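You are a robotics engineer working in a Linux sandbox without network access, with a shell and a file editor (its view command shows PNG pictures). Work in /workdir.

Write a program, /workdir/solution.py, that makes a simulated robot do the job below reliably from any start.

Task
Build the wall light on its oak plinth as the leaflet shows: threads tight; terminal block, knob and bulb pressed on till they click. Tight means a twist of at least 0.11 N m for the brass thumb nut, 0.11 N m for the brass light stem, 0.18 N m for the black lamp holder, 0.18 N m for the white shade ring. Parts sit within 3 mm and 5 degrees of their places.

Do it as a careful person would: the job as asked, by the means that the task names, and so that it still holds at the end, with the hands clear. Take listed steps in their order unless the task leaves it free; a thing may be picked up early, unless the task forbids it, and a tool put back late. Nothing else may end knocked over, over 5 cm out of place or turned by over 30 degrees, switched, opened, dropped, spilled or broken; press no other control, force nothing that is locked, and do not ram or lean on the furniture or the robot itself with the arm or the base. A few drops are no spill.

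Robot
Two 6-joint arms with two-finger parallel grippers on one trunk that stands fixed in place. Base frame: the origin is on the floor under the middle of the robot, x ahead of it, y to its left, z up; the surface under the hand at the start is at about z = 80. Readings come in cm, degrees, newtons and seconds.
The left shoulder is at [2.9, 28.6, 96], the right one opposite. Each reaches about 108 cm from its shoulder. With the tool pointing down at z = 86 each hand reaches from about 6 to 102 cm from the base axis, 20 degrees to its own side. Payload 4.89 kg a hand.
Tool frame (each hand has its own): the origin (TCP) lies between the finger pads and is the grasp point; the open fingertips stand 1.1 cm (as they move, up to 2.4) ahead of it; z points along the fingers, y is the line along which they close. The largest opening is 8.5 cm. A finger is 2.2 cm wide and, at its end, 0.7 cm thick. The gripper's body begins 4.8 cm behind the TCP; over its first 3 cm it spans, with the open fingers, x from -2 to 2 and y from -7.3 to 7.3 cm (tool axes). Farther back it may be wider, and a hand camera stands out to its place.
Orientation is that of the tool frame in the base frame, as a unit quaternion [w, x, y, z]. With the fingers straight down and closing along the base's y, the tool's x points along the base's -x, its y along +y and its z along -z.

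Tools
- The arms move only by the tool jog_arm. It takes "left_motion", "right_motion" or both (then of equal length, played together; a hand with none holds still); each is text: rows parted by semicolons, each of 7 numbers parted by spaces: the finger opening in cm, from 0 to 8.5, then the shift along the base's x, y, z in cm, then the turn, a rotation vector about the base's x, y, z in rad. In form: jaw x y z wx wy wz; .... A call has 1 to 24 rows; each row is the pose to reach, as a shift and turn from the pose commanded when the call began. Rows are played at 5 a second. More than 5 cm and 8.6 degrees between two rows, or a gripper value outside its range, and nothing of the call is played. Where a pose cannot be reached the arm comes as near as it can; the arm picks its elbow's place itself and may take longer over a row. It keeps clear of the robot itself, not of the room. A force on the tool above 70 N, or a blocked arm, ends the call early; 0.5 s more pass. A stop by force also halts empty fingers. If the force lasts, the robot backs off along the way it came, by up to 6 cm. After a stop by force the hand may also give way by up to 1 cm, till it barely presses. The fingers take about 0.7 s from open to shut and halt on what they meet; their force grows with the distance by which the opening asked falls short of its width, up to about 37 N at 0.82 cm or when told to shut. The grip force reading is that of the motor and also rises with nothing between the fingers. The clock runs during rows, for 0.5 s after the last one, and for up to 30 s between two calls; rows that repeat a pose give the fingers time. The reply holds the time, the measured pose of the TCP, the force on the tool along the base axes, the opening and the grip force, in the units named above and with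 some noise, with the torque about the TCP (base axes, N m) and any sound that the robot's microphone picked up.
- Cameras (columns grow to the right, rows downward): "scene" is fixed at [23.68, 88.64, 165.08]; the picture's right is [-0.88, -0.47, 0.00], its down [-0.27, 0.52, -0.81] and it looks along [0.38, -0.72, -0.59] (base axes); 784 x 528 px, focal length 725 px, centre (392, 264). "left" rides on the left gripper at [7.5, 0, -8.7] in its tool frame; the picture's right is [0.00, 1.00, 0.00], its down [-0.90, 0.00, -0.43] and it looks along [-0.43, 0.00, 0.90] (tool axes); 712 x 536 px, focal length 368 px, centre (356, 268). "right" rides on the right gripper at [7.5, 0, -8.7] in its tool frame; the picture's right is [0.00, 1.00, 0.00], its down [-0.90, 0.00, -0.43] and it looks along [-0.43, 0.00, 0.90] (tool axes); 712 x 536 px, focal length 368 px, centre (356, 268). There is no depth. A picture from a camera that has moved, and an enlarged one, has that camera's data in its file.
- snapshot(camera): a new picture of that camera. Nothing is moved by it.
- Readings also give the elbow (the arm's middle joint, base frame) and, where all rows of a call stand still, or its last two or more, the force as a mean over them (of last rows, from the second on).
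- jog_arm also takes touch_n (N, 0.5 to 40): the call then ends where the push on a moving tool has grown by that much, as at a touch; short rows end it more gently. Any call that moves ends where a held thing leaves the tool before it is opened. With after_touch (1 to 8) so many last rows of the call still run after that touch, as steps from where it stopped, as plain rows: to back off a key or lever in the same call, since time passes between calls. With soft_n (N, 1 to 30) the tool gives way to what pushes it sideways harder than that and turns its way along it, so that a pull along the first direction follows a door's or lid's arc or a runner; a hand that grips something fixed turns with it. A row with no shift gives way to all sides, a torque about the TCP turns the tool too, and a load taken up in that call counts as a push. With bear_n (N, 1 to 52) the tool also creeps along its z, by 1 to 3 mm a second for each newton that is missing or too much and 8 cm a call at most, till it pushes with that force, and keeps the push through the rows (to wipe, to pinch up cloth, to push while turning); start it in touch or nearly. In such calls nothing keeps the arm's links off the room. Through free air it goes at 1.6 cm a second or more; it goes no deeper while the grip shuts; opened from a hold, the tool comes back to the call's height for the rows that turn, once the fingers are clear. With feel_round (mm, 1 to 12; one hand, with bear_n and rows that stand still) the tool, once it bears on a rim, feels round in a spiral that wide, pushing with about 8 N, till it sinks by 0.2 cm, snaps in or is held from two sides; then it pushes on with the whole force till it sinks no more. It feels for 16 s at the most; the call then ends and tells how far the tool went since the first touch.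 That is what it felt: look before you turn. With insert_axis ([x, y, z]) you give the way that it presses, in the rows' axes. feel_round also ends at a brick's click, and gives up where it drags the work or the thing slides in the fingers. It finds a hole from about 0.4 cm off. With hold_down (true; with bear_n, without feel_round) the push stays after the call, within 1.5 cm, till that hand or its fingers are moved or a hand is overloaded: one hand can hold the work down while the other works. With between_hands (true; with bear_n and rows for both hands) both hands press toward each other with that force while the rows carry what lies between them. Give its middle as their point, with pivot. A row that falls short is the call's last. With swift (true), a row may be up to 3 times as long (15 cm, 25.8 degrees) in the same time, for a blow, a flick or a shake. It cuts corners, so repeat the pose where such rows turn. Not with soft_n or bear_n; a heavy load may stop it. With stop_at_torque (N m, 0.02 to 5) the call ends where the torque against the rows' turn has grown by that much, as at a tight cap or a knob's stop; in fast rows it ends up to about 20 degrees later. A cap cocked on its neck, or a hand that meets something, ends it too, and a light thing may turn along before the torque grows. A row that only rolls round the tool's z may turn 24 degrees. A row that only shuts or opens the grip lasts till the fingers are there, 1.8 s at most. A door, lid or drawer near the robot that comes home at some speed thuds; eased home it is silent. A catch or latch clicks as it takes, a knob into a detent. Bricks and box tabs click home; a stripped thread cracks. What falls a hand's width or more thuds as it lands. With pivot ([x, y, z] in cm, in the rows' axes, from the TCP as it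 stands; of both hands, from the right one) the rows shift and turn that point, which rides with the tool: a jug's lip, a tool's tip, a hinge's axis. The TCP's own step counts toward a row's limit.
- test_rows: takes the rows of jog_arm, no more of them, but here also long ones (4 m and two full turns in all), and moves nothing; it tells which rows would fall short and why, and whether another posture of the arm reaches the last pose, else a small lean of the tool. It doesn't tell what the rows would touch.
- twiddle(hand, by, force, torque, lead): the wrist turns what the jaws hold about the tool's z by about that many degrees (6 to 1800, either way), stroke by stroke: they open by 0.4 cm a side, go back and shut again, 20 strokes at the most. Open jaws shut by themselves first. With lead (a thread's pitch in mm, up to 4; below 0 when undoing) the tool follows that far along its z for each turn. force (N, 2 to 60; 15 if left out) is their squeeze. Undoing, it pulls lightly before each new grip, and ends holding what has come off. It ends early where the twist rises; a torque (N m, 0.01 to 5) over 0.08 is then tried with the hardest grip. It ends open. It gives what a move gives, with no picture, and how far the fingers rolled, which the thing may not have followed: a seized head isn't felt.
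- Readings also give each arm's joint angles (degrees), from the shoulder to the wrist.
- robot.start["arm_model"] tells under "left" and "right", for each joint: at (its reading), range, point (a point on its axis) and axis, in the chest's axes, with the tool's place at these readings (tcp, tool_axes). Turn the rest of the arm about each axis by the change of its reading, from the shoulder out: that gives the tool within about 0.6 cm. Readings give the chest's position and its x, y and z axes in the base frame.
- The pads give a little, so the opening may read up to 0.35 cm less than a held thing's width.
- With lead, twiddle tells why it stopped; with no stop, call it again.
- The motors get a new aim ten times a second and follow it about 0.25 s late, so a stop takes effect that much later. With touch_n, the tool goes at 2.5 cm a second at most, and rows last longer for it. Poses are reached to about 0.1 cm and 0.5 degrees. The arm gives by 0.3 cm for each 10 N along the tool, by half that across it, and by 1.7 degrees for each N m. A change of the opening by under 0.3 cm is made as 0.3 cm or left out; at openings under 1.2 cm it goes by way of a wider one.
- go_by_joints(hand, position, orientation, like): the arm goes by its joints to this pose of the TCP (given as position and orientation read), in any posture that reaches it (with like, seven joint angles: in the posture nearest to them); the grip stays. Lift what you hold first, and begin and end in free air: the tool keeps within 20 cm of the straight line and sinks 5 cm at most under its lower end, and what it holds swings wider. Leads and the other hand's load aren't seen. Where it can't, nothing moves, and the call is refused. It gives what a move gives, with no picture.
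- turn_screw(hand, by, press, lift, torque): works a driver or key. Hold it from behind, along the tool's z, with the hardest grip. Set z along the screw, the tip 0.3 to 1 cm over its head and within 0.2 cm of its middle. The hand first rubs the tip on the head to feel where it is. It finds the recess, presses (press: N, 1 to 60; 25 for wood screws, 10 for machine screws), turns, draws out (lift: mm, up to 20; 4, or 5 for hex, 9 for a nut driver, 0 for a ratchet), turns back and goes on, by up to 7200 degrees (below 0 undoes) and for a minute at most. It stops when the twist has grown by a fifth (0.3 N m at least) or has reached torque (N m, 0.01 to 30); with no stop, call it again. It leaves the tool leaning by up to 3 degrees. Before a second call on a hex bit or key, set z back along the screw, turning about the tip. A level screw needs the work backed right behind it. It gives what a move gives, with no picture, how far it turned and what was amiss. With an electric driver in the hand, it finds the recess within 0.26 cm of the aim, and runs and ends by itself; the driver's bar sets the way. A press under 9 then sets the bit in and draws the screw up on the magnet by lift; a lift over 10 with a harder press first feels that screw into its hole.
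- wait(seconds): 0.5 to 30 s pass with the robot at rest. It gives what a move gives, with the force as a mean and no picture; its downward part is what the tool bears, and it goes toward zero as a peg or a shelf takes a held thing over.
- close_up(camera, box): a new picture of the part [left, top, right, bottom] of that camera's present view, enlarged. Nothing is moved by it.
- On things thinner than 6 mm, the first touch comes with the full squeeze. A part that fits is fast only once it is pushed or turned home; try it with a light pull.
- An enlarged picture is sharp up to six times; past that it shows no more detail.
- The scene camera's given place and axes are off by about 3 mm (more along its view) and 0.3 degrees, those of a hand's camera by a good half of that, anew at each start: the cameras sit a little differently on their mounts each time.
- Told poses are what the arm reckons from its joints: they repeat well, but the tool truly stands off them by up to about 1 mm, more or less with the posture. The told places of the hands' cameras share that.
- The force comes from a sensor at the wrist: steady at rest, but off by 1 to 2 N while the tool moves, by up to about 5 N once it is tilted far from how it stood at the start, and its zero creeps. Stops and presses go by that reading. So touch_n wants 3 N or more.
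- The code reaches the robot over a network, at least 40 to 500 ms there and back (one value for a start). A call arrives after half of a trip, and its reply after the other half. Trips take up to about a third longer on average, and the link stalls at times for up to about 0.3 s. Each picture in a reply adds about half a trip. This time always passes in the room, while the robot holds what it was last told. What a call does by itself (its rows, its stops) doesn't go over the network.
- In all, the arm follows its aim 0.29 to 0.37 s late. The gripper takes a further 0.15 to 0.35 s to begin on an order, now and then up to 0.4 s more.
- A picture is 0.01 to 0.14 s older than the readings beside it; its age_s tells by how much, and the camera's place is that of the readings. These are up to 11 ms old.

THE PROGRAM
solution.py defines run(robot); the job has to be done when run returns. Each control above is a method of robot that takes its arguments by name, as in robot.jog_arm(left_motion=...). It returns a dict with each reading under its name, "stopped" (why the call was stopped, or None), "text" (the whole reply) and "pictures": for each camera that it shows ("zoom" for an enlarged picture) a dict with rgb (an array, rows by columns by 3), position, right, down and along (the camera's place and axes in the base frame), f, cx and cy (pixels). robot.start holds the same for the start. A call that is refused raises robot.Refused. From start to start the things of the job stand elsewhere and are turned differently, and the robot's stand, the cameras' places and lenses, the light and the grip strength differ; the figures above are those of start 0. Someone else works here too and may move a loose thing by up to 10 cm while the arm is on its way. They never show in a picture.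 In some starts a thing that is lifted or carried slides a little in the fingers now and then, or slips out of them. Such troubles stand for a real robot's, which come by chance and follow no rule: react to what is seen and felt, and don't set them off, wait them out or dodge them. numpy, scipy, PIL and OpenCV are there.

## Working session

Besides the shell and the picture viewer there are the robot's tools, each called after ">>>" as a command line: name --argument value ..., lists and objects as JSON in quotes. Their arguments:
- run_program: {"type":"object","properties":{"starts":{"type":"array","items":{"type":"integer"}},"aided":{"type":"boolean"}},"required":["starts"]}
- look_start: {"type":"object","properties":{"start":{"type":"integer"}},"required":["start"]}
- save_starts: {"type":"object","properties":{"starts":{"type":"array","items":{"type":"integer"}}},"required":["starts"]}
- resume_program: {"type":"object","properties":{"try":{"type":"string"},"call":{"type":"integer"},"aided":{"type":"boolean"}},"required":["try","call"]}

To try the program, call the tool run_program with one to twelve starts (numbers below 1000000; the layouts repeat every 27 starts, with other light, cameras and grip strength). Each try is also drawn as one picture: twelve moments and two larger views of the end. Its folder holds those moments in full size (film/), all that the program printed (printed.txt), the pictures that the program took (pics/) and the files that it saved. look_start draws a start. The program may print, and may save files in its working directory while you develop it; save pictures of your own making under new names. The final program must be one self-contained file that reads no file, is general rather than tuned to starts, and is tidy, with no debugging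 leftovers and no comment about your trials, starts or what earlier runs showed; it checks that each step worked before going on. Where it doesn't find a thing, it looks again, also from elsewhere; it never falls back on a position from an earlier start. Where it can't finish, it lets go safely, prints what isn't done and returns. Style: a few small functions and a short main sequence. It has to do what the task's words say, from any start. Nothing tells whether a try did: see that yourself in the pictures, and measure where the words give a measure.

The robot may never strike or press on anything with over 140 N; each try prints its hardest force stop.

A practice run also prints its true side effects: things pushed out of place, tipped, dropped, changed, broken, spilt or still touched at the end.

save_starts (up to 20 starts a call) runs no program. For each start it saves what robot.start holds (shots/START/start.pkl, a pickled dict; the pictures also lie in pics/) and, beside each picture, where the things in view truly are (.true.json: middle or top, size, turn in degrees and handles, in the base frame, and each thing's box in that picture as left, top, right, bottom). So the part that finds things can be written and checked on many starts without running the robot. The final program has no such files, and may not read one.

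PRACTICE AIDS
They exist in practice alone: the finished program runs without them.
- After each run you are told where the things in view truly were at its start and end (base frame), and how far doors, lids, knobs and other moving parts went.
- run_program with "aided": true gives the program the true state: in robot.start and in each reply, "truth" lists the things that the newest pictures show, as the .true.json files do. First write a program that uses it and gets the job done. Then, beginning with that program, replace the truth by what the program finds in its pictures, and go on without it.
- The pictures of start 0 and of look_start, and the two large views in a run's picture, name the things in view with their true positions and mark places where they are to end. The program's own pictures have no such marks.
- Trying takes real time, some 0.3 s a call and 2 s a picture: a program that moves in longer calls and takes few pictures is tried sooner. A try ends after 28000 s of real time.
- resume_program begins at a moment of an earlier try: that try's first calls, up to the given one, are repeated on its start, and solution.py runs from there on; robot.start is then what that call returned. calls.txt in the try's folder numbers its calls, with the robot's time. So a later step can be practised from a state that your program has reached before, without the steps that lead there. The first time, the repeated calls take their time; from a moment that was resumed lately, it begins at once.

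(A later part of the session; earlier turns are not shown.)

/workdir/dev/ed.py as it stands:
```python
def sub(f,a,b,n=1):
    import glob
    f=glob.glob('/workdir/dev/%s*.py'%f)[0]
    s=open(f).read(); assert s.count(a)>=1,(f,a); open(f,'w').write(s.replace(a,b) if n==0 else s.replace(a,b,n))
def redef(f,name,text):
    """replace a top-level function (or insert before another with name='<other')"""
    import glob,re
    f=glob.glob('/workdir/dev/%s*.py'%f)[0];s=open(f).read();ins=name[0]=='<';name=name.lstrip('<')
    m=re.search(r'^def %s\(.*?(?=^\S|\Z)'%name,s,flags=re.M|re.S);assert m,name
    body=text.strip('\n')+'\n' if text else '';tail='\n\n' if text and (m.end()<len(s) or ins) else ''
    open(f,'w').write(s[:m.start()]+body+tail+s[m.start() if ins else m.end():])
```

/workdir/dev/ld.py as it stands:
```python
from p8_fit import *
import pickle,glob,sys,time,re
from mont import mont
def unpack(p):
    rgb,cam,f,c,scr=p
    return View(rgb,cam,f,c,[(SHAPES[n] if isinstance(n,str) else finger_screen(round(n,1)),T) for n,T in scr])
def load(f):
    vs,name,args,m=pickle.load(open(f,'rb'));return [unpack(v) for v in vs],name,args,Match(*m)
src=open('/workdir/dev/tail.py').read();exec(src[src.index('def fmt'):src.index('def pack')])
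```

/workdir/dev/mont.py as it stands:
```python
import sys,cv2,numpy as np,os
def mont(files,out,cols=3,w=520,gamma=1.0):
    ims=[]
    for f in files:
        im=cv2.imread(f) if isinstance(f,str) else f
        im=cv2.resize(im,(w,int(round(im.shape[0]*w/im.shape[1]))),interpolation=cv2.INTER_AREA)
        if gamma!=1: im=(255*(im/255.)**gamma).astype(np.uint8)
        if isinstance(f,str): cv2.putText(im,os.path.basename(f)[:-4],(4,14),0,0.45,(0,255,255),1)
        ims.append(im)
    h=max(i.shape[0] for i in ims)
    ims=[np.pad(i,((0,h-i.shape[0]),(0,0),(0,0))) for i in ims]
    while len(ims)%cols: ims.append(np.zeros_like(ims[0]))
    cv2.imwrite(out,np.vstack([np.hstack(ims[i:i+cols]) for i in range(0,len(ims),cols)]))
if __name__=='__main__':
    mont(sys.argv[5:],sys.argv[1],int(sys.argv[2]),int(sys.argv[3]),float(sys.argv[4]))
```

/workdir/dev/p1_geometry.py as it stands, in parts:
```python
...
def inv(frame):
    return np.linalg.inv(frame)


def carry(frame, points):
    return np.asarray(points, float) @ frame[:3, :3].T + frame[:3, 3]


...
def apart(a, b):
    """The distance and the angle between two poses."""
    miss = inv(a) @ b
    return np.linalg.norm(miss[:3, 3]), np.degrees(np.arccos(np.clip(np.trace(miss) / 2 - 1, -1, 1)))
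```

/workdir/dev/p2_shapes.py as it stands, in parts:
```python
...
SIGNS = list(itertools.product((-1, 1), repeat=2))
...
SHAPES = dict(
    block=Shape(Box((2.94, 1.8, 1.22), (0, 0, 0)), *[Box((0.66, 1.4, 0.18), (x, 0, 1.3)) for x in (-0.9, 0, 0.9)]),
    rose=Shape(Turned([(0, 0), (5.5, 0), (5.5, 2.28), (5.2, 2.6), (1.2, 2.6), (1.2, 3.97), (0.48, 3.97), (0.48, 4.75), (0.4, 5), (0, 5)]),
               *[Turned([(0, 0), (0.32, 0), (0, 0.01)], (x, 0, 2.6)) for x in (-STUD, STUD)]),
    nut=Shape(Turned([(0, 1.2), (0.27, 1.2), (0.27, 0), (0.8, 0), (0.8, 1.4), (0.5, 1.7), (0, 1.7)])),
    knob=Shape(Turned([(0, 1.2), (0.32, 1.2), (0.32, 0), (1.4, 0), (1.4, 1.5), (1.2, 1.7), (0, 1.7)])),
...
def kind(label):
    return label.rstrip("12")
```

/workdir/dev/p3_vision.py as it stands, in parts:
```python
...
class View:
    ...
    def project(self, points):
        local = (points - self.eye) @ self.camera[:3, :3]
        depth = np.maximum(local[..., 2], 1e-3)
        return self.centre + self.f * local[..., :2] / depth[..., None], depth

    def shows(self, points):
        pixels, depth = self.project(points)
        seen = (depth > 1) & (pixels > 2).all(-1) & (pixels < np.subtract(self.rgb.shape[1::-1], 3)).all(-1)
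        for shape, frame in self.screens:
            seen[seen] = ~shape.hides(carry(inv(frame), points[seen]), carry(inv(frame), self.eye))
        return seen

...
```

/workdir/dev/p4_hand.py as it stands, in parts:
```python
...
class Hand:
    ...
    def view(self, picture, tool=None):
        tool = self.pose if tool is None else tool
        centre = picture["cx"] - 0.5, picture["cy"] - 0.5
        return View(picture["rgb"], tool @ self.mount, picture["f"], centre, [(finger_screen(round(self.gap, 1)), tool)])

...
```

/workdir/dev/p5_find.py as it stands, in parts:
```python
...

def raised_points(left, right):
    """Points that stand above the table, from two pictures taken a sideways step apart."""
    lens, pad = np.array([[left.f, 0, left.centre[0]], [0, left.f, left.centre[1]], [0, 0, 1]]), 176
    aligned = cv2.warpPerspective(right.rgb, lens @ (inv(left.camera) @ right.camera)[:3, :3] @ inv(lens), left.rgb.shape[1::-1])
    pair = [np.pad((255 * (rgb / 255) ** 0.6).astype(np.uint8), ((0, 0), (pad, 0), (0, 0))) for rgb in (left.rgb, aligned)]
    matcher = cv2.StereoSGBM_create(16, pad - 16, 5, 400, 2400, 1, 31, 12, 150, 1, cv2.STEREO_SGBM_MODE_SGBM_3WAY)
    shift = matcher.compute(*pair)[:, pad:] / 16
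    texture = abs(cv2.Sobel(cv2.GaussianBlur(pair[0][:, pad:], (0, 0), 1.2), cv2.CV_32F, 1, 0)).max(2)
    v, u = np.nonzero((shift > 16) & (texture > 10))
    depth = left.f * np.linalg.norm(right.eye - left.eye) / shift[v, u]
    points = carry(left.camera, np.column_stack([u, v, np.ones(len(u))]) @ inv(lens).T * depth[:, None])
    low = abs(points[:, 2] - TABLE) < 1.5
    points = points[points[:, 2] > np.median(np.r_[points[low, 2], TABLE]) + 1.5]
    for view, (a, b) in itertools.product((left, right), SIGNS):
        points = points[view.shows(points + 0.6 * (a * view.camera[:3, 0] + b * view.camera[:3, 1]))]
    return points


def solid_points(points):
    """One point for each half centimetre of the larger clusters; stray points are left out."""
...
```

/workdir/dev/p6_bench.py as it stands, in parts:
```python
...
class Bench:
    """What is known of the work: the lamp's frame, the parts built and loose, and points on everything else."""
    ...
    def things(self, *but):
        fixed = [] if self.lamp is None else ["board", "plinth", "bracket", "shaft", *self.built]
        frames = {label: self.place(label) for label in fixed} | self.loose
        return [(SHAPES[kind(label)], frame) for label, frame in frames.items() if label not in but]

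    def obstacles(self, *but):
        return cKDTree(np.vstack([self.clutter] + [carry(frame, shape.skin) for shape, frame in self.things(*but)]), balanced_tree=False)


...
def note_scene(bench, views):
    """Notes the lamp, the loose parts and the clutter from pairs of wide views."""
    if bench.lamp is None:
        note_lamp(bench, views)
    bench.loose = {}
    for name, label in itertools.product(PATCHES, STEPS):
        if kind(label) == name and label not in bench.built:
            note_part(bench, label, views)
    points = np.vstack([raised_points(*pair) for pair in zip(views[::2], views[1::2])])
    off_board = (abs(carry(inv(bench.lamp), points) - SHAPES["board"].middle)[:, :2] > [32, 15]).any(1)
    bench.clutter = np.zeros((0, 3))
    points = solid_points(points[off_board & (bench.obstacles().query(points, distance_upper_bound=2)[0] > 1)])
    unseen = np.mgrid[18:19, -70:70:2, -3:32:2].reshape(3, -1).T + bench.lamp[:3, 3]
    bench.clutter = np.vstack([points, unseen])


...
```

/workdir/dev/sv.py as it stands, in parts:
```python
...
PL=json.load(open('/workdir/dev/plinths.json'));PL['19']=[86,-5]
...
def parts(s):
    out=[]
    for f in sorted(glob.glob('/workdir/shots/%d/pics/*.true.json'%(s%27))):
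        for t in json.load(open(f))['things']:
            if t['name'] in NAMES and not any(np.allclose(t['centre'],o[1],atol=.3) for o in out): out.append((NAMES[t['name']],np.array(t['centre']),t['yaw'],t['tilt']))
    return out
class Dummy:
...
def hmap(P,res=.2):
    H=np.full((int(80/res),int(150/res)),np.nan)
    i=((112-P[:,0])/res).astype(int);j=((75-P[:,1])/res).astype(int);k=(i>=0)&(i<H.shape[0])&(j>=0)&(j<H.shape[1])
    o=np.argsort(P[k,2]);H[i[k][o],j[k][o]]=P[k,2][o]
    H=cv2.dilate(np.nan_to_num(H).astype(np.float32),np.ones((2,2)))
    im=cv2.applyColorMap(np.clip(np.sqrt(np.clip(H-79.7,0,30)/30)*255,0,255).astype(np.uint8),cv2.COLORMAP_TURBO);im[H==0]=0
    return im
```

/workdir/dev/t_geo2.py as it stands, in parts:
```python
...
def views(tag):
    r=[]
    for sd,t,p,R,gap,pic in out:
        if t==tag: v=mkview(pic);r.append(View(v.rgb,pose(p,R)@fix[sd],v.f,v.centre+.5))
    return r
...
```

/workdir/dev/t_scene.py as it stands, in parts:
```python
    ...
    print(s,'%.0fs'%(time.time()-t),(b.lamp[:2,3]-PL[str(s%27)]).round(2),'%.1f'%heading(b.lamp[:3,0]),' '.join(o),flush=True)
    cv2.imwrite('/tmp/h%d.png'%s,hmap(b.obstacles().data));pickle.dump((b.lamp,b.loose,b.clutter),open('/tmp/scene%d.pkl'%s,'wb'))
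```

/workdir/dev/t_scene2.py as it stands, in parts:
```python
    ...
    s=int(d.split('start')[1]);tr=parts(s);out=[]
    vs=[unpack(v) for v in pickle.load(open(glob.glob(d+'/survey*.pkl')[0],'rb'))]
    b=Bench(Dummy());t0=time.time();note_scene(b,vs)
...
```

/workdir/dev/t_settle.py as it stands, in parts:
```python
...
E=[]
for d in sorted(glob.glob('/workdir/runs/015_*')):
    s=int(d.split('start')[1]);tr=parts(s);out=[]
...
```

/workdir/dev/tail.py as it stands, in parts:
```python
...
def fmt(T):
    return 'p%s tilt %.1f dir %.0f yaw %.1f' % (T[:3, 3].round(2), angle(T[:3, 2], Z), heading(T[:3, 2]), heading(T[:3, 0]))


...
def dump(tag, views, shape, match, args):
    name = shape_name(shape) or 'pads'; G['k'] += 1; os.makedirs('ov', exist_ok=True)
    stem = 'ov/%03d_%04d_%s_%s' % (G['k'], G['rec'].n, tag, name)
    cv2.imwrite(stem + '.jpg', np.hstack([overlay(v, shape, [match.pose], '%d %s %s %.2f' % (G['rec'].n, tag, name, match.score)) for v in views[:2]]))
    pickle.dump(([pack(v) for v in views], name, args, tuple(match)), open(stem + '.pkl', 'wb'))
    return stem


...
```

```bash
cd /workdir/dev; cat > /tmp/e1.py <<'EOF'
from ed import *
sub('p5_','''def raised_points(left, right):
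    """Points that stand above the table, from two pictures taken a sideways step apart."""''','''def raised_points(left, right, known):
    """Points that stand above the table, from two pictures taken a sideways step apart; sight lines to known points are left out."""''')
sub('p5_','''    for view, (a, b) in itertools.product((left, right), SIGNS):
        points = points[view.shows(points + 0.6 * (a * view.camera[:3, 0] + b * view.camera[:3, 1]))]
''','''    for view in left, right:
        points = points[cKDTree(view.project(known)[0]).query(view.project(points)[0], distance_upper_bound=9)[0] > 8]
        for a, b in SIGNS:
            points = points[view.shows(points + 0.6 * (a * view.camera[:3, 0] + b * view.camera[:3, 1]))]
''')
sub('p6_','''    points = np.vstack([raised_points(*pair) for pair in zip(views[::2], views[1::2])])
    off_board = (abs(carry(inv(bench.lamp), points) - SHAPES["board"].middle)[:, :2] > [32, 15]).any(1)
    bench.clutter = np.zeros((0, 3))
    points = solid_points(points[off_board & (bench.obstacles().query(points, distance_upper_bound=2)[0] > 1)])
    unseen = np.mgrid[18:19, -70:70:2, -3:32:2].reshape(3, -1).T + bench.lamp[:3, 3]
    bench.clutter = np.vstack([points, unseen])
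''','''    known = np.vstack([carry(frame, shape.skin) for shape, frame in bench.things("board")])
    points = np.vstack([raised_points(*pair, known) for pair in zip(views[::2], views[1::2])])
    off_board = (abs(carry(inv(bench.lamp), points) - SHAPES["board"].middle)[:, :2] > [32, 15]).any(1)
    unseen = np.mgrid[18:19, -70:70:2, -3:32:2].reshape(3, -1).T + bench.lamp[:3, 3]
    bench.clutter = np.vstack([solid_points(points[off_board]), unseen])
''')
EOF
cp -r /workdir/dev /tmp/dev_bak1; PYTHONPATH=. python3 /tmp/e1.py
cat > t_clut.py <<'EOF'
from ld import *
from sv import parts,Dummy,PL,hmap
import os
ims=[]
for d in sorted(glob.glob('/workdir/runs/015_*')+glob.glob('/workdir/runs/016_*'))[int(sys.argv[1])::2]:
    s=int(d.split('start')[1]);tr=parts(s);out=[]
    vs=[unpack(v) for v in pickle.load(open(sorted(glob.glob(d+'/survey*.pkl'),key=len)[0],'rb'))]
    b=Bench(Dummy());t0=time.time();note_scene(b,vs)
    pickle.dump((b.lamp,b.loose,b.clutter),open('/tmp/scene%d.pkl'%s,'wb'))
    k=cKDTree(b.clutter)
    for l,T in b.loose.items():
        P=carry(T,SHAPES[kind(l)].skin);dist=cKDTree(P).query(b.clutter)[0]
        if (dist<5).any(): out.append('%s %.1f n%d z%.1f'%(l,dist.min(),(dist<5).sum(),b.clutter[dist<5,2].max()))
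        name=kind(l);mid=carry(T,(SHAPES[name].low+SHAPES[name].high)/2);t=min((t for t in tr if t[0]==name),key=lambda t:np.linalg.norm(t[1]-mid))
        if np.linalg.norm(mid-t[1])>1: out.append('WRONG '+l)
    im=hmap(b.clutter)
    for l,T in b.loose.items():
        P=carry(T,SHAPES[kind(l)].skin);im[((112-P[:,0])/.2).astype(int),((75-P[:,1])/.2).astype(int)]=255
    cv2.putText(im,str(s),(5,20),0,.7,(255,255,255),2);cv2.imwrite('/tmp/cl%d.png'%s,im)
    print(s,'%.0fs'%(time.time()-t0),len(b.clutter),'; '.join(out),flush=True)
EOF
export OMP_NUM_THREADS=1; (python3 t_clut.py 0 > /tmp/c0.txt 2>&1 &  python3 t_clut.py 1 > /tmp/c1.txt 2>&1; wait); cat /tmp/c0.txt /tmp/c1.txt
```

```text
137 16s 28532 rose 2.9 n102 z86.1; shade 1.4 n442 z86.1; stem 1.0 n286 z86.3
143 15s 26213 shade 4.5 n15 z84.7
147 15s 26055 rose 4.1 n50 z83.9; shade 3.2 n72 z84.6; ring 1.5 n85 z84.1
150 17s 34399 rose 3.0 n47 z85.2; shade 1.5 n402 z86.1; ring 1.1 n74 z86.1
153 15s 25810 shade 4.8 n3 z82.3; cup 0.9 n61 z83.3; stem 1.0 n58 z83.3; nut1 4.7 n1 z82.6
155 15s 25570 rose 4.2 n36 z83.8; shade 4.0 n51 z83.6
164 17s 28562 rose 3.2 n69 z84.4; shade 0.9 n417 z86.1; stem 1.1 n238 z85.5; WRONG nut2
176 12s 27126 shade 4.6 n15 z83.5; ring 3.7 n36 z83.4
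141 15s 29832 shade 3.7 n23 z83.3; ring 3.7 n28 z83.7
144 16s 29016 shade 4.6 n10 z83.1; ring 2.5 n156 z85.3
149 14s 25960 shade 3.5 n57 z83.8; ring 1.9 n104 z84.8
152 15s 28068 rose 3.6 n60 z84.1; shade 4.0 n29 z84.0
154 17s 30431 shade 3.6 n101 z84.4; WRONG stem
157 13s 28377 rose 4.5 n5 z82.3; shade 4.6 n6 z82.9; holder 1.3 n45 z82.9
171 14s 31833 shade 4.3 n20 z83.4; WRONG stem; holder 1.5 n33 z82.8; bulb 1.1 n98 z83.3; ring 2.5 n169 z84.8
181 14s 28738 shade 3.7 n41 z83.9
```

```bash
cd /workdir/dev; python3 mont.py /tmp/m.png 2 750 1 /tmp/cl137.png /tmp/cl171.png /tmp/cl153.png /tmp/cl154.png; python3 - <<'EOF'
from ld import *
from sv import parts
for s in (154,171):
    lamp,loose,cl=pickle.load(open('/tmp/scene%d.pkl'%s,'rb'))
    print(fmt(loose['stem']),carry(loose['stem'],SHAPES['stem'].middle),[t for t in parts(s) if t[0]=='stem'])
EOF
```

```text
p[85.87 22.63 81.73] tilt 91.2 dir 17 yaw -165.6 [89.04860029 23.62708582 81.65760391] [('stem', array([87.9, 23.3, 81.8]), -179.0, 90)]
p[85.   41.13 81.08] tilt 95.5 dir 79 yaw -103.4 [85.6564223  44.38045174 80.76360848] [('stem', array([85.3, 43.4, 81.2]), 88.0, 85)]
```

View /tmp/m.png

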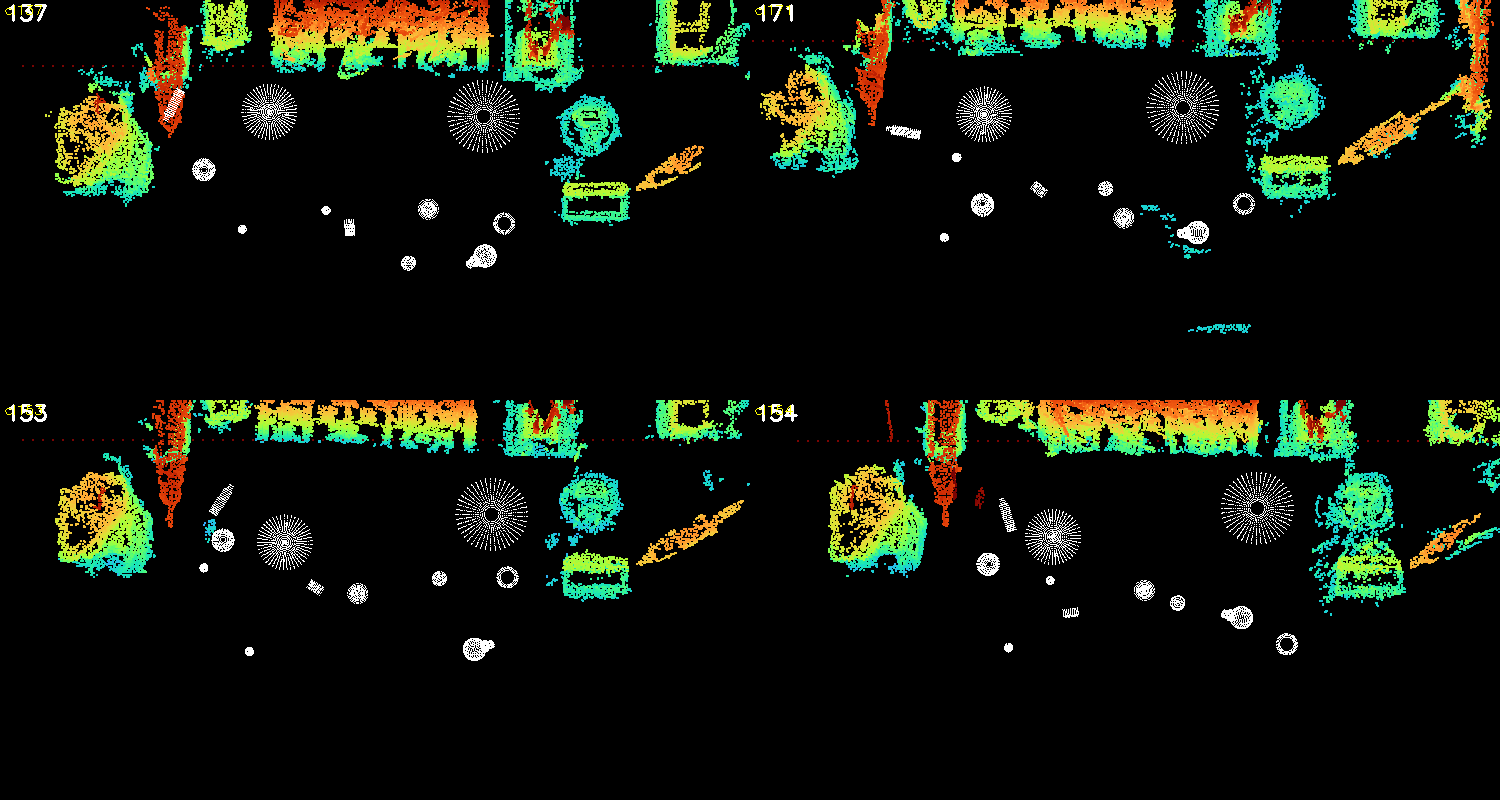

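```bash
cd /workdir/dev; python3 - <<'EOF'
from ld import *
for f in sorted(glob.glob('/tmp/scene1[3-8]?.pkl')):
    lamp,loose,cl=pickle.load(open(f,'rb'))
    cl=cl[abs(cl[:,0]-lamp[0,3]-18)>1e-6]
    cells=np.floor(cl-cl.min(0)).astype(int);c=np.zeros(cells.max(0)+1,int);np.add.at(c,tuple(cells.T),1)
    lab,n=ndimage.label(c>0,np.ones((3,3,3)));k=lab[tuple(cells.T)];sz=np.bincount(lab.ravel())
    o=[]
    for i in range(1,n+1):
        P=cl[k==i]-np.r_[lamp[:2,3],0]
        if P[:,0].min()<16 and abs(P[:,1]).min()<52: o.append('%d@%s-%.0f'%(sz[i],str(P.mean(0).round().astype(int)).replace(' ',','),P[:,2].max()))
    print(f[-7:-4],' '.join(o))
EOF
```

```text
130 11@[-17,,-4,,84]-85 1@[-20,,-2,,84]-84 707@[,-2,-46,,84]-89 496@[,2,50,88]-94 119@[,11,,39,102]-104 18@[12,49,82]-83 13@[13,36,82]-83 581@[,21,-31,,85]-94 51@[19,35,84]-87
137 521@[,-1,-45,,84]-89 1555@[,9,44,87]-96 1@[,-1,-37,,82]-83 273@[,16,,38,102]-104 9@[,11,,53,105]-106 894@[,23,-36,,89]-119 14@[16,42,97]-97 2174@[24,-3,93]-107
141 722@[,-1,-46,,84]-89 964@[,1,51,88]-96 1@[-7,51,86]-86 293@[,15,,38,102]-105 13@[,,5,,48,105]-106 436@[22,32,86]-93 3177@[,24,-14,,91]-119
143 173@[,-9,-44,,84]-88 2162@[,8,44,87]-95 243@[,,6,-45,,83]-86 227@[,14,,39,102]-104 2748@[,23,-12,,91]-108
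144 606@[,-2,-45,,84]-89 882@[,1,49,87]-95 537@[17,38,94]-104 1102@[,26,-36,,89]-118 2055@[24,,3,91]-107 1@[15,44,82]-82
147 516@[,-2,-45,,84]-89 1@[-10,-38,,82]-82 963@[,1,52,87]-94 301@[,14,,39,101]-103 331@[19,39,85]-90 22@[15,52,83]-87 2884@[,24,-11,,91]-108
149 15@[-38,-18,,83]-84 737@[,-1,-44,,84]-90 880@[,1,51,87]-95 218@[,15,,38,102]-104 879@[,22,-36,,89]-118 2@[12,36,82]-82 249@[19,38,85]-88 1690@[23,,0,92]-107
150 849@[,-2,-44,,84]-90 899@[,3,49,87]-95 4800@[23,-3,91]-118 12@[,5,40,96]-97 8@[,6,44,90]-91 14@[17,24,83]-84
152 588@[,-1,-45,,84]-89 876@[,1,51,88]-95 268@[,14,,38,102]-105 468@[22,31,86]-93 1@[14,34,82]-82 2994@[,23,-12,,91]-119
153 343@[,-9,-46,,85]-89 873@[,1,50,87]-95 16@[,-2,-38,,82]-82 310@[,,5,-45,,83]-87 20@[,0,30,82]-83 283@[,15,,38,102]-104 13@[,,6,,52,105]-106 2040@[23,,5,91]-108 852@[,22,-37,,89]-120
154 2@[-16,-38,,82]-82 1689@[,,9,-40,,85]-108 848@[,1,51,87]-94 230@[,14,,39,102]-104 10@[,,6,,32,109]-109 11@[,10,,37,120]-121 271@[19,39,85]-89 2738@[22,,1,92]-108
155 612@[,-2,-45,,84]-90 963@[,1,51,87]-94 297@[,15,,38,101]-104 715@[,23,-36,,84]-96 323@[19,38,85]-89 19@[14,53,86]-89 1856@[22,,0,92]-106
157 31@[-38,,13,,83]-83 14@[-22,,-4,,83]-83 3259@[,19,-21,,89]-107 980@[,1,50,88]-96 323@[,15,,38,102]-105 14@[,,5,,48,105]-106 563@[21,31,85]-93
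164 712@[,-1,-45,,84]-89 1131@[,4,48,87]-95 1@[,-5,-36,,82]-82 305@[,16,,38,102]-104 985@[,23,-36,,88]-119 13@[,15,,32,120]-121 1918@[24,-4,93]-107 14@[17,42,96]-99
171 25@[-40,-32,,82]-83 17@[-24,-25,,82]-83 17@[-17,-19,,82]-83 1960@[,14,-40,,87]-121 815@[,2,49,87]-95 2651@[22,10,92]-107 1@[16,16,87]-87
176 308@[,-9,-45,,85]-90 1043@[,1,51,87]-95 269@[,,6,-45,,83]-87 251@[,15,,38,102]-104 2784@[23,,6,91]-107 854@[,23,-36,,90]-119
181 777@[,-2,-45,,84]-89 1029@[,0,51,87]-95 244@[,14,,38,102]-104 2614@[23,,6,91]-107 888@[,23,-35,,88]-108 2@[,14,-36,,85]-86
```

```bash
cd /workdir; python3 dev/lg.py 016 | sed -n '/^176/,/^181/p' | cut -c1-1500
```

```text
176 (layout 14) 
   block #2 t0: id0.59 R0 a0.60[0.04,-0.02,0.02] h0.21[0.02,0.04] PT0.09 v0.67/0.11 
   rose #55 t96: id0.06 #60 examine it is not where it was seen! id0.60 L0* id0.59 R0 a0.62[0.02,0.01,0.01] h-0.04[-0.05,-0.03] v0.51/-0.02 
   nut1 #97 t171: id0.85 L-10 a0.53[0.02,0.01,0.,] h0.48[0.04,0.03] TF0.37 TT0.48 v0.80/0.01 
   nut2 #221 t443: id0.84 L0* [#230 left the tool left the tool] #230 set_down it slipped out of the fingers! id0.73 R70* #253 examine the arm was stopped on its way! [#255 blocked blocked] #255 find_again the arm was stopped on its way! id0.77 R-90* [#269 left the tool left the tool] #269 pick it slipped out of the fingers! id0.79 R-90* #286 pick the fingers did not find it! id0.79 R-90* [#299 left the tool left the tool] #301 pick the fingers did not find it! id0.79 R-90* [#314 left the tool left the tool] #316 pick the fingers did not find it! 
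   end #317 t626 r1120
181 (layout 19) 
```

```bash
cd /workdir; python3 dev/lg.py 016 176 222 302 | cut -c1-230
```

```text
  #222 t446 l n8 [8.50 -6.29 22.06 -5.52 -0.06 0.17 -0.67]  -> p[79.04, 22.64, 86.21] tilt0.1 j6 5 gap8.53 g0 F[1.0, 0.5, 0.1] M[-0.05, 0.13, 0.03]  
  #224 t448 l n4 [8.50 0.00 5.40 0.00 0.00 0.00 0.00]  -> p[79.11, 28.03, 86.2] tilt0.1 j6 1 gap8.53 g0 F[0.8, -0.2, 0.2] M[0.05, 0.08, 0.03]  
#225 t448 r889 identify 26 nut score 0.84 len 22.8 p[76.91 25.28 80.92] tilt 0.4 dir -88 yaw -0.0 mid [76.91 25.28 81.77]
#225 t448 r889 fit 27 settle nut score 0.83 len 22.8 p[76.91 25.27 80.9 ] tilt 0.0 dir 0 yaw -0.0 moved [ 0. -0.  0.] 0.0 deg
#225 t448 r889 seen p[76.91 25.27 80.9 ] tilt 0.0 dir 0 yaw -0.0
#225 t448 r889 > pick nut2
#225 t448 r889 > best_grasp nut2
#225 t448 r889 grasp left incline 0 width 1.6 shallow False open 3.2 direct False
  #226 t450 l n3 [3.20 -2.16 -2.74 0.29 0.00 0.00 -0.00]  -> p[76.9, 25.27, 86.48] tilt0.3 j6 3 gap3.16 g0 F[0.9, -0.2, 0.8] M[0.04, 0.12, 0.02]  
  #227 t452 l n7 [3.20 0.00 0.00 -2.60 0.00 0.00 0.00] {touch_n: 6} -> p[76.91, 25.29, 83.91] tilt0.3 j6 3 gap3.16 g0 F[0.9, -0.7, 0.6] M[0.12, 0.12, 0.03]  
  #228 t453 l n1 [0.00 0.00 0.00 0.00 0.00 0.00 0.00]  -> p[76.91, 25.29, 83.89] tilt0.3 j6 3 gap1.59 g41 F[0.9, -0.6, 0.5] M[0.1, 0.11, 0.03]  
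  #229 t455 l n5 [0.00 0.00 0.00 3.60 0.00 0.00 0.00]  -> p[76.94, 25.3, 87.48] tilt0.3 j6 3 gap1.59 g42 F[0.7, -0.7, -0.4] M[0.09, 0.08, 0.04]  
#229 t455 r899 > set_down left
  #230 t458 l n12 [0.00 -13.88 -14.54 -2.50 0.00 0.00 -0.35]  -> p[63.03, 10.71, 85.02] tilt0.1 j6 -3 gap0.00 g34 F[0.7, 0.0, 0.3] M[0.01, 0.07, 0.05] stopped in row 12 (left hand): the held thing left the tool 
#230 t458 r905 ! set_down it slipped out of the fingers
#230 t458 r905 > free_hands
#230 t458 r905 > let_go left
  #231 t459 l n1 [2.60 0.00 0.00 0.00 0.00 0.00 0.00]  -> p[63.03, 10.7, 85.03] tilt0.1 j6 -3 gap2.59 g0 F[0.7, -0.2, 0.4] M[0.04, 0.06, 0.05]  
  #232 t461 l n4 [2.60 -0.00 -0.01 2.60 0.00 0.00 0.00]  -> p[63.02, 10.71, 87.59] tilt0.1 j6 -3 gap2.59 g0 F[0.8, -1.0, 0.4] M[0.16, 0.12, 0.03]  
#232 t461 r908 > find_again nut2
  #233 t463 l n7 [8.50 -5.40 -2.69 17.88 -0.00 0.00 0.35]  -> p[57.63, 8.0, 105.52] tilt0.2 j6 21 gap8.53 g0 F[0.6, -0.3, 0.1] M[0.04, 0.06, 0.04]  
  #235 t465 l n4 [8.50 0.00 5.40 0.00 0.00 0.00 0.00]  -> p[57.65, 13.37, 105.49] tilt0.2 j6 16 gap8.53 g0 F[0.7, -0.7, 0.4] M[0.11, 0.09, 0.05]  
#236 t465 r916 > examine right nut2
  #237 t468 l n10 [8.50 -17.63 26.58 8.50 0.00 0.00 0.00]  -> p[39.95, 39.95, 114.01] tilt0.2 j6 -20 gap8.53 g0 F[0.4, -0.1, 0.4] M[0.02, 0.05, 0.03]  
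  #238 t472 r n16 [8.50 27.74 48.89 -27.96 -0.01 0.00 0.52]  -> p[67.66, 8.92, 86.01] tilt0.4 j6 0 gap8.53 g0 F[-0.4, 0.3, 1.2] M[-0.04, -0.06, 0.02]  
  #240 t473 r n4 [8.50 -2.70 4.68 0.00 0.00 0.00 0.00]  -> p[64.96, 13.58, 86.06] tilt0.2 j6 4 gap8.53 g0 F[-0.1, -0.2, 0.4] M[0.05, -0.04, 0.02]  
#241 t473 r928 identify 28 nut score 0.73 len 21.5 p[63.99 10.47 80.7 ] tilt 89.7 dir -20 yaw -22.5 mid [64.79 10.18 80.71]
#241 t473 r928 seen p[63.99 10.47 80.7 ] tilt 89.7 dir -20 yaw 160.1
#241 t473 r928 > pick nut2
#241 t473 r928 > best_grasp nut2
#241 t473 r929 grasp right incline 70 width 1.6 shallow False open 3.2 direct False
  #242 t481 r n24 [3.20 1.71 -4.13 -0.90 0.43 0.04 2.24]  -> p[66.67, 9.46, 85.13] tilt19.6 j6 -136 gap3.21 g0 F[0.7, 0.1, 1.2] M[-0.01, 0.02, 0.05]  
  #243 t481 r n1 [3.20 0.00 0.00 0.00 0.00 0.00 0.00]  -> p[66.67, 9.46, 85.15] tilt19.6 j6 -136 gap3.21 g0 F[0.6, 0.1, 1.1] M[-0.02, 0.03, 0.05]  
  #244 t483 r n6 [3.20 -0.79 0.29 -2.35 0.00 0.00 0.00] {touch_n: 6} -> p[65.88, 9.73, 82.78] tilt19.6 j6 -135 gap3.21 g0 F[-0.4, -0.3, 1.7] M[0.03, -0.13, 0.0]  
  #245 t484 r n1 [0.00 0.00 0.00 0.00 0.00 0.00 0.00]  -> p[65.88, 9.73, 82.79] tilt19.6 j6 -135 gap1.59 g42 F[-0.1, -0.3, 2.1] M[0.03, -0.1, 0.01]  
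  #246 t486 r n5 [0.00 0.79 -0.29 3.35 0.00 0.00 0.00]  -> p[66.71, 9.44, 86.15] tilt19.6 j6 -136 gap1.59 g42 F[-0.1, 0.0, 1.1] M[-0.01, -0.06, 0.0]  
#246 t486 r944 > set_down right
  #247 t491 r n18 [0.00 -5.21 2.56 -2.14 -0.78 -1.36 -0.28]  -> p[61.47, 12.07, 84.01] tilt70.1 j6 -87 gap1.59 g42 F[1.1, 1.3, -0.9] M[-0.13, -0.06, -0.17]  
#248 t491 r954 fit 29 check_hold nut score 0.79 len 9.0 p[63.07 10.76 81.96] tilt 1.0 dir 178 yaw 140.0 moved [ 0.01  0.02 -0.04] 0.9 deg
#248 t491 r954 fit 30 check_hold nut score 0.77 len 9.2 p[63.08 10.76 81.96] tilt 1.0 dir -179 yaw 140.0 moved [ 0.01  0.02 -0.05] 1.0 deg
  #249 t492 r n5 [0.00 0.02 -0.02 -1.13 -0.00 0.02 0.00] {touch_n: 4} -> p[61.52, 11.99, 82.88] tilt69.2 j6 -87 gap1.59 g41 F[1.8, 1.6, -0.7] M[-0.14, 0.01, -0.25]  
  #250 t495 r n11 [0.00 0.00 0.00 -1.60 0.00 0.00 0.00] {touch_n: 3} -> p[61.51, 12.0, 82.08] tilt69.2 j6 -87 gap1.59 g42 F[1.5, 1.2, -0.4] M[-0.14, -0.06, -0.15] stopped in row 8 (right hand): the force on the tool changed by as 
#250 t495 r960 > let_go right
  #251 t496 r n1 [2.60 0.00 0.00 0.00 0.00 0.00 0.00]  -> p[61.51, 12.0, 82.07] tilt69.2 j6 -87 gap2.59 g0 F[1.6, 1.0, -0.2] M[-0.09, 0.02, -0.18]  
  #252 t497 r n4 [2.60 -1.78 1.51 0.89 0.00 0.00 0.00]  -> p[59.76, 13.51, 82.96] tilt69.3 j6 -82 gap2.59 g0 F[1.0, 0.2, -0.6] M[-0.07, -0.05, -0.07]  
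#252 t497 r963 > examine right nut2
  #253 t500 r n24 [8.50 6.54 -4.10 2.55 1.39 -0.13 -1.66]  -> p[64.98, 12.64, 85.31] tilt73.7 j6 -104 gap5.16 g0 F[165.0, 102.5, -75.6] M[1.54, -7.12, -8.22] stopped in row 4 (right hand): the force on the tool passed its limit at
#253 t500 r967 ! examine the arm was stopped on its way
#253 t500 r967 > free_hands
#253 t500 r967 > find_again nut2
  #254 t501 r n20 [8.50 -24.98 -52.64 28.69 1.55 -0.10 -1.88]  -> p[83.19, 6.86, 95.56] tilt79.6 j6 -74 gap3.32 g0 F[98.2, -35.7, 32.4] M[0.5, 0.73, 0.22] stopped in row 1 (right hand): the force on the tool passed its limit at 44
#254 t501 r969 ! find_again the arm was stopped on its way
#254 t501 r969 > free_hands
#254 t501 r969 > find_again nut2
  #255 t504 r n17 [8.50 -43.19 -46.86 18.44 1.50 0.08 -1.23]  -> p[80.17, 9.9, 90.42] tilt84.5 j6 -64 gap7.75 g0 F[115.1, -19.5, 30.0] M[0.05, -3.04, -3.16] stopped in row 1 (right hand): the arm was blocked 
#255 t504 r973 ! find_again the arm was stopped on its way
#255 t504 r973 > free_hands
#255 t504 r973 > find_again nut2
  #256 t510 r n18 [8.50 -40.17 -49.90 23.58 1.51 0.35 -0.95]  -> p[41.2, -39.47, 111.46] tilt1.8 j6 -22 gap8.53 g0 F[-0.4, 0.0, 0.3] M[0.01, -0.05, 0.03]  
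  #257 t513 l n10 [8.50 17.04 -28.95 -8.50 0.00 0.00 -0.52]  -> p[56.86, 10.69, 106.02] tilt0.9 j6 -11 gap8.53 g0 F[1.1, 0.2, -0.2] M[-0.02, 0.15, 0.05]  
  #259 t514 l n4 [8.50 2.88 5.03 -0.52 -0.00 0.02 0.00]  -> p[59.7, 15.78, 105.51] tilt0.4 j6 -17 gap8.53 g0 F[1.3, 0.0, 0.5] M[0.0, 0.17, 0.03]  
#260 t514 r988 > examine right nut2
  #261 t517 l n10 [8.50 -19.74 24.28 8.50 0.00 0.00 0.52]  -> p[39.97, 40.01, 113.99] tilt0.3 j6 -20 gap8.53 g0 F[1.1, -0.3, 0.3] M[0.05, 0.14, 0.04]  
  #262 t522 r n17 [8.50 33.23 48.26 -26.22 -0.02 -0.02 0.47]  -> p[74.4, 8.89, 85.25] tilt0.2 j6 -2 gap8.53 g0 F[-0.3, 0.4, 0.9] M[-0.07, -0.05, 0.01]  
  #264 t523 r n4 [8.50 -2.67 4.57 -0.01 0.00 -0.00 0.00]  -> p[71.73, 13.39, 85.29] tilt0.3 j6 1 gap8.53 g0 F[-0.7, -0.6, 0.9] M[0.1, -0.11, 0.0]  
#265 t523 r1000 identify 31 nut score 0.77 len 21.4 p[71.02  9.35 80.75] tilt 89.8 dir 82 yaw 88.5 mid [71.13 10.19 80.75]
#265 t523 r1000 seen p[71.02  9.35 80.75] tilt 89.8 dir 82 yaw -98.1
#265 t523 r1000 > pick nut2
#265 t523 r1000 > best_grasp nut2
#265 t523 r1001 grasp right incline -90 width 1.6 shallow True open 3.2 direct False
  #266 t527 r n9 [3.20 -1.74 -2.72 0.05 -0.15 -0.23 0.90]  -> p[70.03, 10.67, 85.3] tilt15.0 j6 -50 gap3.16 g0 F[-0.2, 0.0, 0.7] M[-0.01, 0.02, 0.02]  
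  #267 t529 r n6 [3.20 0.56 -0.07 -2.12 0.00 0.00 0.00] {touch_n: 6} -> p[70.57, 10.55, 83.22] tilt15.0 j6 -50 gap3.16 g0 F[-1.4, 0.2, 1.4] M[-0.04, -0.13, 0.02]  
  #268 t531 r n1 [0.00 0.00 0.00 0.00 0.00 0.00 0.00]  -> p[70.54, 10.56, 83.23] tilt15.0 j6 -50 gap1.43 g42 F[-2.9, 0.1, 1.5] M[-0.01, -0.07, 0.04]  
  #269 t532 r n5 [0.00 -0.59 0.19 3.07 -0.01 0.00 0.00]  -> p[70.13, 10.7, 85.55] tilt15.3 j6 -50 gap0.00 g34 F[-0.8, -0.3, 1.1] M[0.04, -0.06, 0.02] stopped in row 3 (right hand): the held thing left the tool 
#269 t532 r1010 ! pick it slipped out of the fingers
#269 t532 r1010 > free_hands
#269 t532 r1010 > let_go right
  #270 t533 r n1 [2.60 0.00 0.00 0.00 0.00 0.00 0.00]  -> p[70.12, 10.68, 85.55] tilt15.2 j6 -50 gap2.59 g0 F[-1.6, 0.0, 0.7] M[-0.01, -0.19, 0.01]  
  #271 t534 r n4 [2.60 -0.57 0.07 2.11 0.00 0.00 0.00]  -> p[69.56, 10.81, 87.64] tilt15.2 j6 -50 gap2.59 g0 F[-0.4, -0.7, -0.2] M[0.08, -0.05, 0.02]  
#271 t534 r1013 > find_again nut2
  #272 t538 r n17 [8.50 -29.56 -50.77 26.34 0.22 0.19 -1.43]  -> p[39.97, -39.99, 113.97] tilt0.1 j6 -20 gap8.48 g0 F[0.1, 0.9, 0.9] M[-0.12, 0.01, 0.01]  
  #273 t542 l n11 [8.50 24.59 -30.26 -8.50 0.00 0.00 -0.52]  -> p[64.51, 9.7, 105.49] tilt0.6 j6 -13 gap8.53 g0 F[1.2, -0.1, 0.2] M[-0.01, 0.17, 0.02]  
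  #275 t543 l n4 [8.50 2.78 4.72 0.01 0.00 0.01 0.00]  -> p[67.31, 14.48, 105.49] tilt0.1 j6 -18 gap8.53 g0 F[1.2, 0.0, 0.9] M[0.0, 0.14, 0.02]  
#276 t543 r1023 > examine right nut2
  #277 t546 l n11 [8.50 -27.29 25.58 8.50 0.00 0.00 0.52]  -> p[40.08, 40.01, 114.04] tilt0.1 j6 -20 gap8.53 g0 F[1.2, -0.1, 0.2] M[0.03, 0.16, 0.04]  
  #278 t551 r n17 [8.50 34.01 48.98 -27.86 0.00 0.00 0.52]  -> p[73.97, 8.97, 86.1] tilt0.2 j6 -2 gap8.48 g0 F[-0.9, -0.6, 1.0] M[0.08, -0.14, 0.01]  
  #280 t552 r n4 [8.50 -2.70 4.68 0.00 0.00 0.00 0.00]  -> p[71.27, 13.67, 86.11] tilt0.2 j6 2 gap8.48 g0 F[0.3, -1.2, 0.5] M[0.19, 0.02, 0.01]  
#281 t552 r1035 identify 32 nut score 0.79 len 18.7 p[71.01  9.37 80.77] tilt 90.1 dir 91 yaw -88.6 mid [70.98 10.22 80.77]
#281 t552 r1035 seen p[71.01  9.37 80.77] tilt 90.1 dir 91 yaw 91.4
#281 t552 r1035 > pick nut2
#281 t552 r1035 > best_grasp nut2
#281 t552 r1035 grasp right incline -90 width 1.6 shallow True open 3.2 direct False
  #282 t557 r n14 [3.20 -1.55 -3.07 -0.84 -0.14 -0.24 1.07]  -> p[69.74, 10.62, 85.31] tilt15.0 j6 -60 gap3.21 g0 F[-0.2, 0.2, 1.3] M[-0.04, 0.03, 0.02]  
  #283 t559 r n6 [3.20 0.57 0.01 -2.12 0.00 0.00 0.00] {touch_n: 6} -> p[70.33, 10.61, 83.11] tilt15.0 j6 -60 gap3.21 g0 F[-0.3, 0.3, 1.1] M[-0.06, 0.01, 0.01]  
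  #284 t560 r n1 [0.00 0.00 0.00 0.00 0.00 0.00 0.00]  -> p[70.37, 10.65, 83.79] tilt15.4 j6 -60 gap0.00 g32 F[-1.6, -0.8, 11.8] M[-0.05, -0.14, 0.02]  
  #285 t562 r n1 [3.20 0.00 0.00 0.00 0.00 0.00 0.00]  -> p[70.35, 10.65, 83.8] tilt15.4 j6 -60 gap3.21 g0 F[-0.6, 0.1, 1.0] M[-0.02, -0.04, 0.01]  
  #286 t564 r n3 [3.20 -0.61 -0.06 1.51 0.00 0.01 0.00]  -> p[69.7, 10.55, 84.67] tilt14.6 j6 -60 gap3.21 g0 F[-0.9, 0.5, 1.9] M[-0.08, -0.06, -0.01]  
#286 t564 r1047 ! pick the fingers did not find it
#286 t564 r1047 > free_hands
#286 t564 r1047 > find_again nut2
  #287 t568 r n17 [8.50 -29.70 -50.55 29.33 0.20 0.21 -1.59]  -> p[39.97, -39.93, 114.02] tilt0.2 j6 -20 gap8.48 g0 F[0.4, -0.1, 0.3] M[0.02, 0.07, 0.0]  
  #288 t571 l n11 [8.50 24.98 -30.27 -8.50 0.00 0.00 -0.52]  -> p[64.97, 9.74, 105.52] tilt0.4 j6 -13 gap8.53 g0 F[0.8, 0.3, 0.7] M[-0.02, 0.11, 0.02]  
  #290 t572 l n4 [8.50 2.70 4.68 0.00 0.00 0.00 0.00]  -> p[67.69, 14.43, 105.53] tilt0.4 j6 -18 gap8.53 g0 F[0.8, -0.1, 0.1] M[0.03, 0.1, 0.04]  
#291 t572 r1057 > examine right nut2
  #292 t576 l n11 [8.50 -27.68 25.60 8.50 0.00 0.00 0.52]  -> p[40.02, 40.1, 113.96] tilt0.4 j6 -20 gap8.53 g0 F[0.6, -0.3, 0.3] M[0.04, 0.07, 0.03]  
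  #293 t580 r n17 [8.50 34.16 48.95 -28.18 0.00 0.00 0.52]  -> p[74.1, 8.97, 85.81] tilt0.3 j6 -2 gap8.48 g0 F[-0.5, 0.4, 1.2] M[-0.05, -0.08, 0.02]  
  #295 t582 r n4 [8.50 -2.70 4.68 0.00 0.00 0.00 0.00]  -> p[71.49, 13.63, 85.78] tilt0.2 j6 1 gap8.48 g0 F[-0.1, -0.2, 1.4] M[0.03, -0.02, 0.02]  
#296 t582 r1068 identify 33 nut score 0.79 len 18.8 p[70.77  9.39 80.78] tilt 90.1 dir 89 yaw -90.6 mid [70.78 10.24 80.78]
#296 t582 r1068 seen p[70.77  9.39 80.78] tilt 90.1 dir 89 yaw 89.4
#296 t582 r1068 > pick nut2
#296 t582 r1068 > best_grasp nut2
#296 t582 r1069 grasp right incline -90 width 1.6 shallow True open 3.2 direct False
  #297 t586 r n10 [3.20 -1.88 -2.97 -0.51 -0.14 -0.24 1.03]  -> p[69.6, 10.67, 85.3] tilt14.9 j6 -58 gap3.24 g0 F[-0.4, -0.3, 1.1] M[0.04, -0.01, 0.02]  
  #298 t588 r n6 [3.20 0.57 -0.01 -2.12 0.00 0.00 0.00] {touch_n: 6} -> p[70.15, 10.66, 83.22] tilt14.9 j6 -58 gap3.24 g0 F[-1.6, 0.1, 1.0] M[-0.02, -0.19, 0.02]  
  #299 t590 r n1 [0.00 0.00 0.00 0.00 0.00 0.00 0.00]  -> p[70.12, 10.73, 83.75] tilt15.2 j6 -58 gap0.00 g31 F[-0.1, 0.0, 2.2] M[0.0, 0.05, 0.01] stopped in row 1 (right hand): the held thing left the tool 
  #300 t591 r n1 [3.20 0.00 0.00 0.00 0.00 0.00 0.00]  -> p[70.13, 10.73, 83.75] tilt15.2 j6 -58 gap3.21 g0 F[-0.5, -0.5, 1.3] M[0.07, -0.02, 0.03]  
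  #301 t592 r n3 [3.20 -0.55 -0.07 1.57 -0.00 0.00 0.00]  -> p[69.61, 10.62, 85.33] tilt14.9 j6 -58 gap3.21 g0 F[-0.2, -0.4, 0.0] M[0.06, -0.01, 0.02]  
#301 t592 r1080 ! pick the fingers did not find it
#301 t592 r1080 > free_hands
#301 t592 r1080 > find_again nut2
  #302 t596 r n17 [8.50 -29.57 -50.66 28.68 0.21 0.20 -1.55]  -> p[39.99, -39.99, 113.94] tilt0.3 j6 -20 gap8.53 g0 F[-0.1, 0.0, 0.2] M[0.01, -0.01, 0.02]  
```

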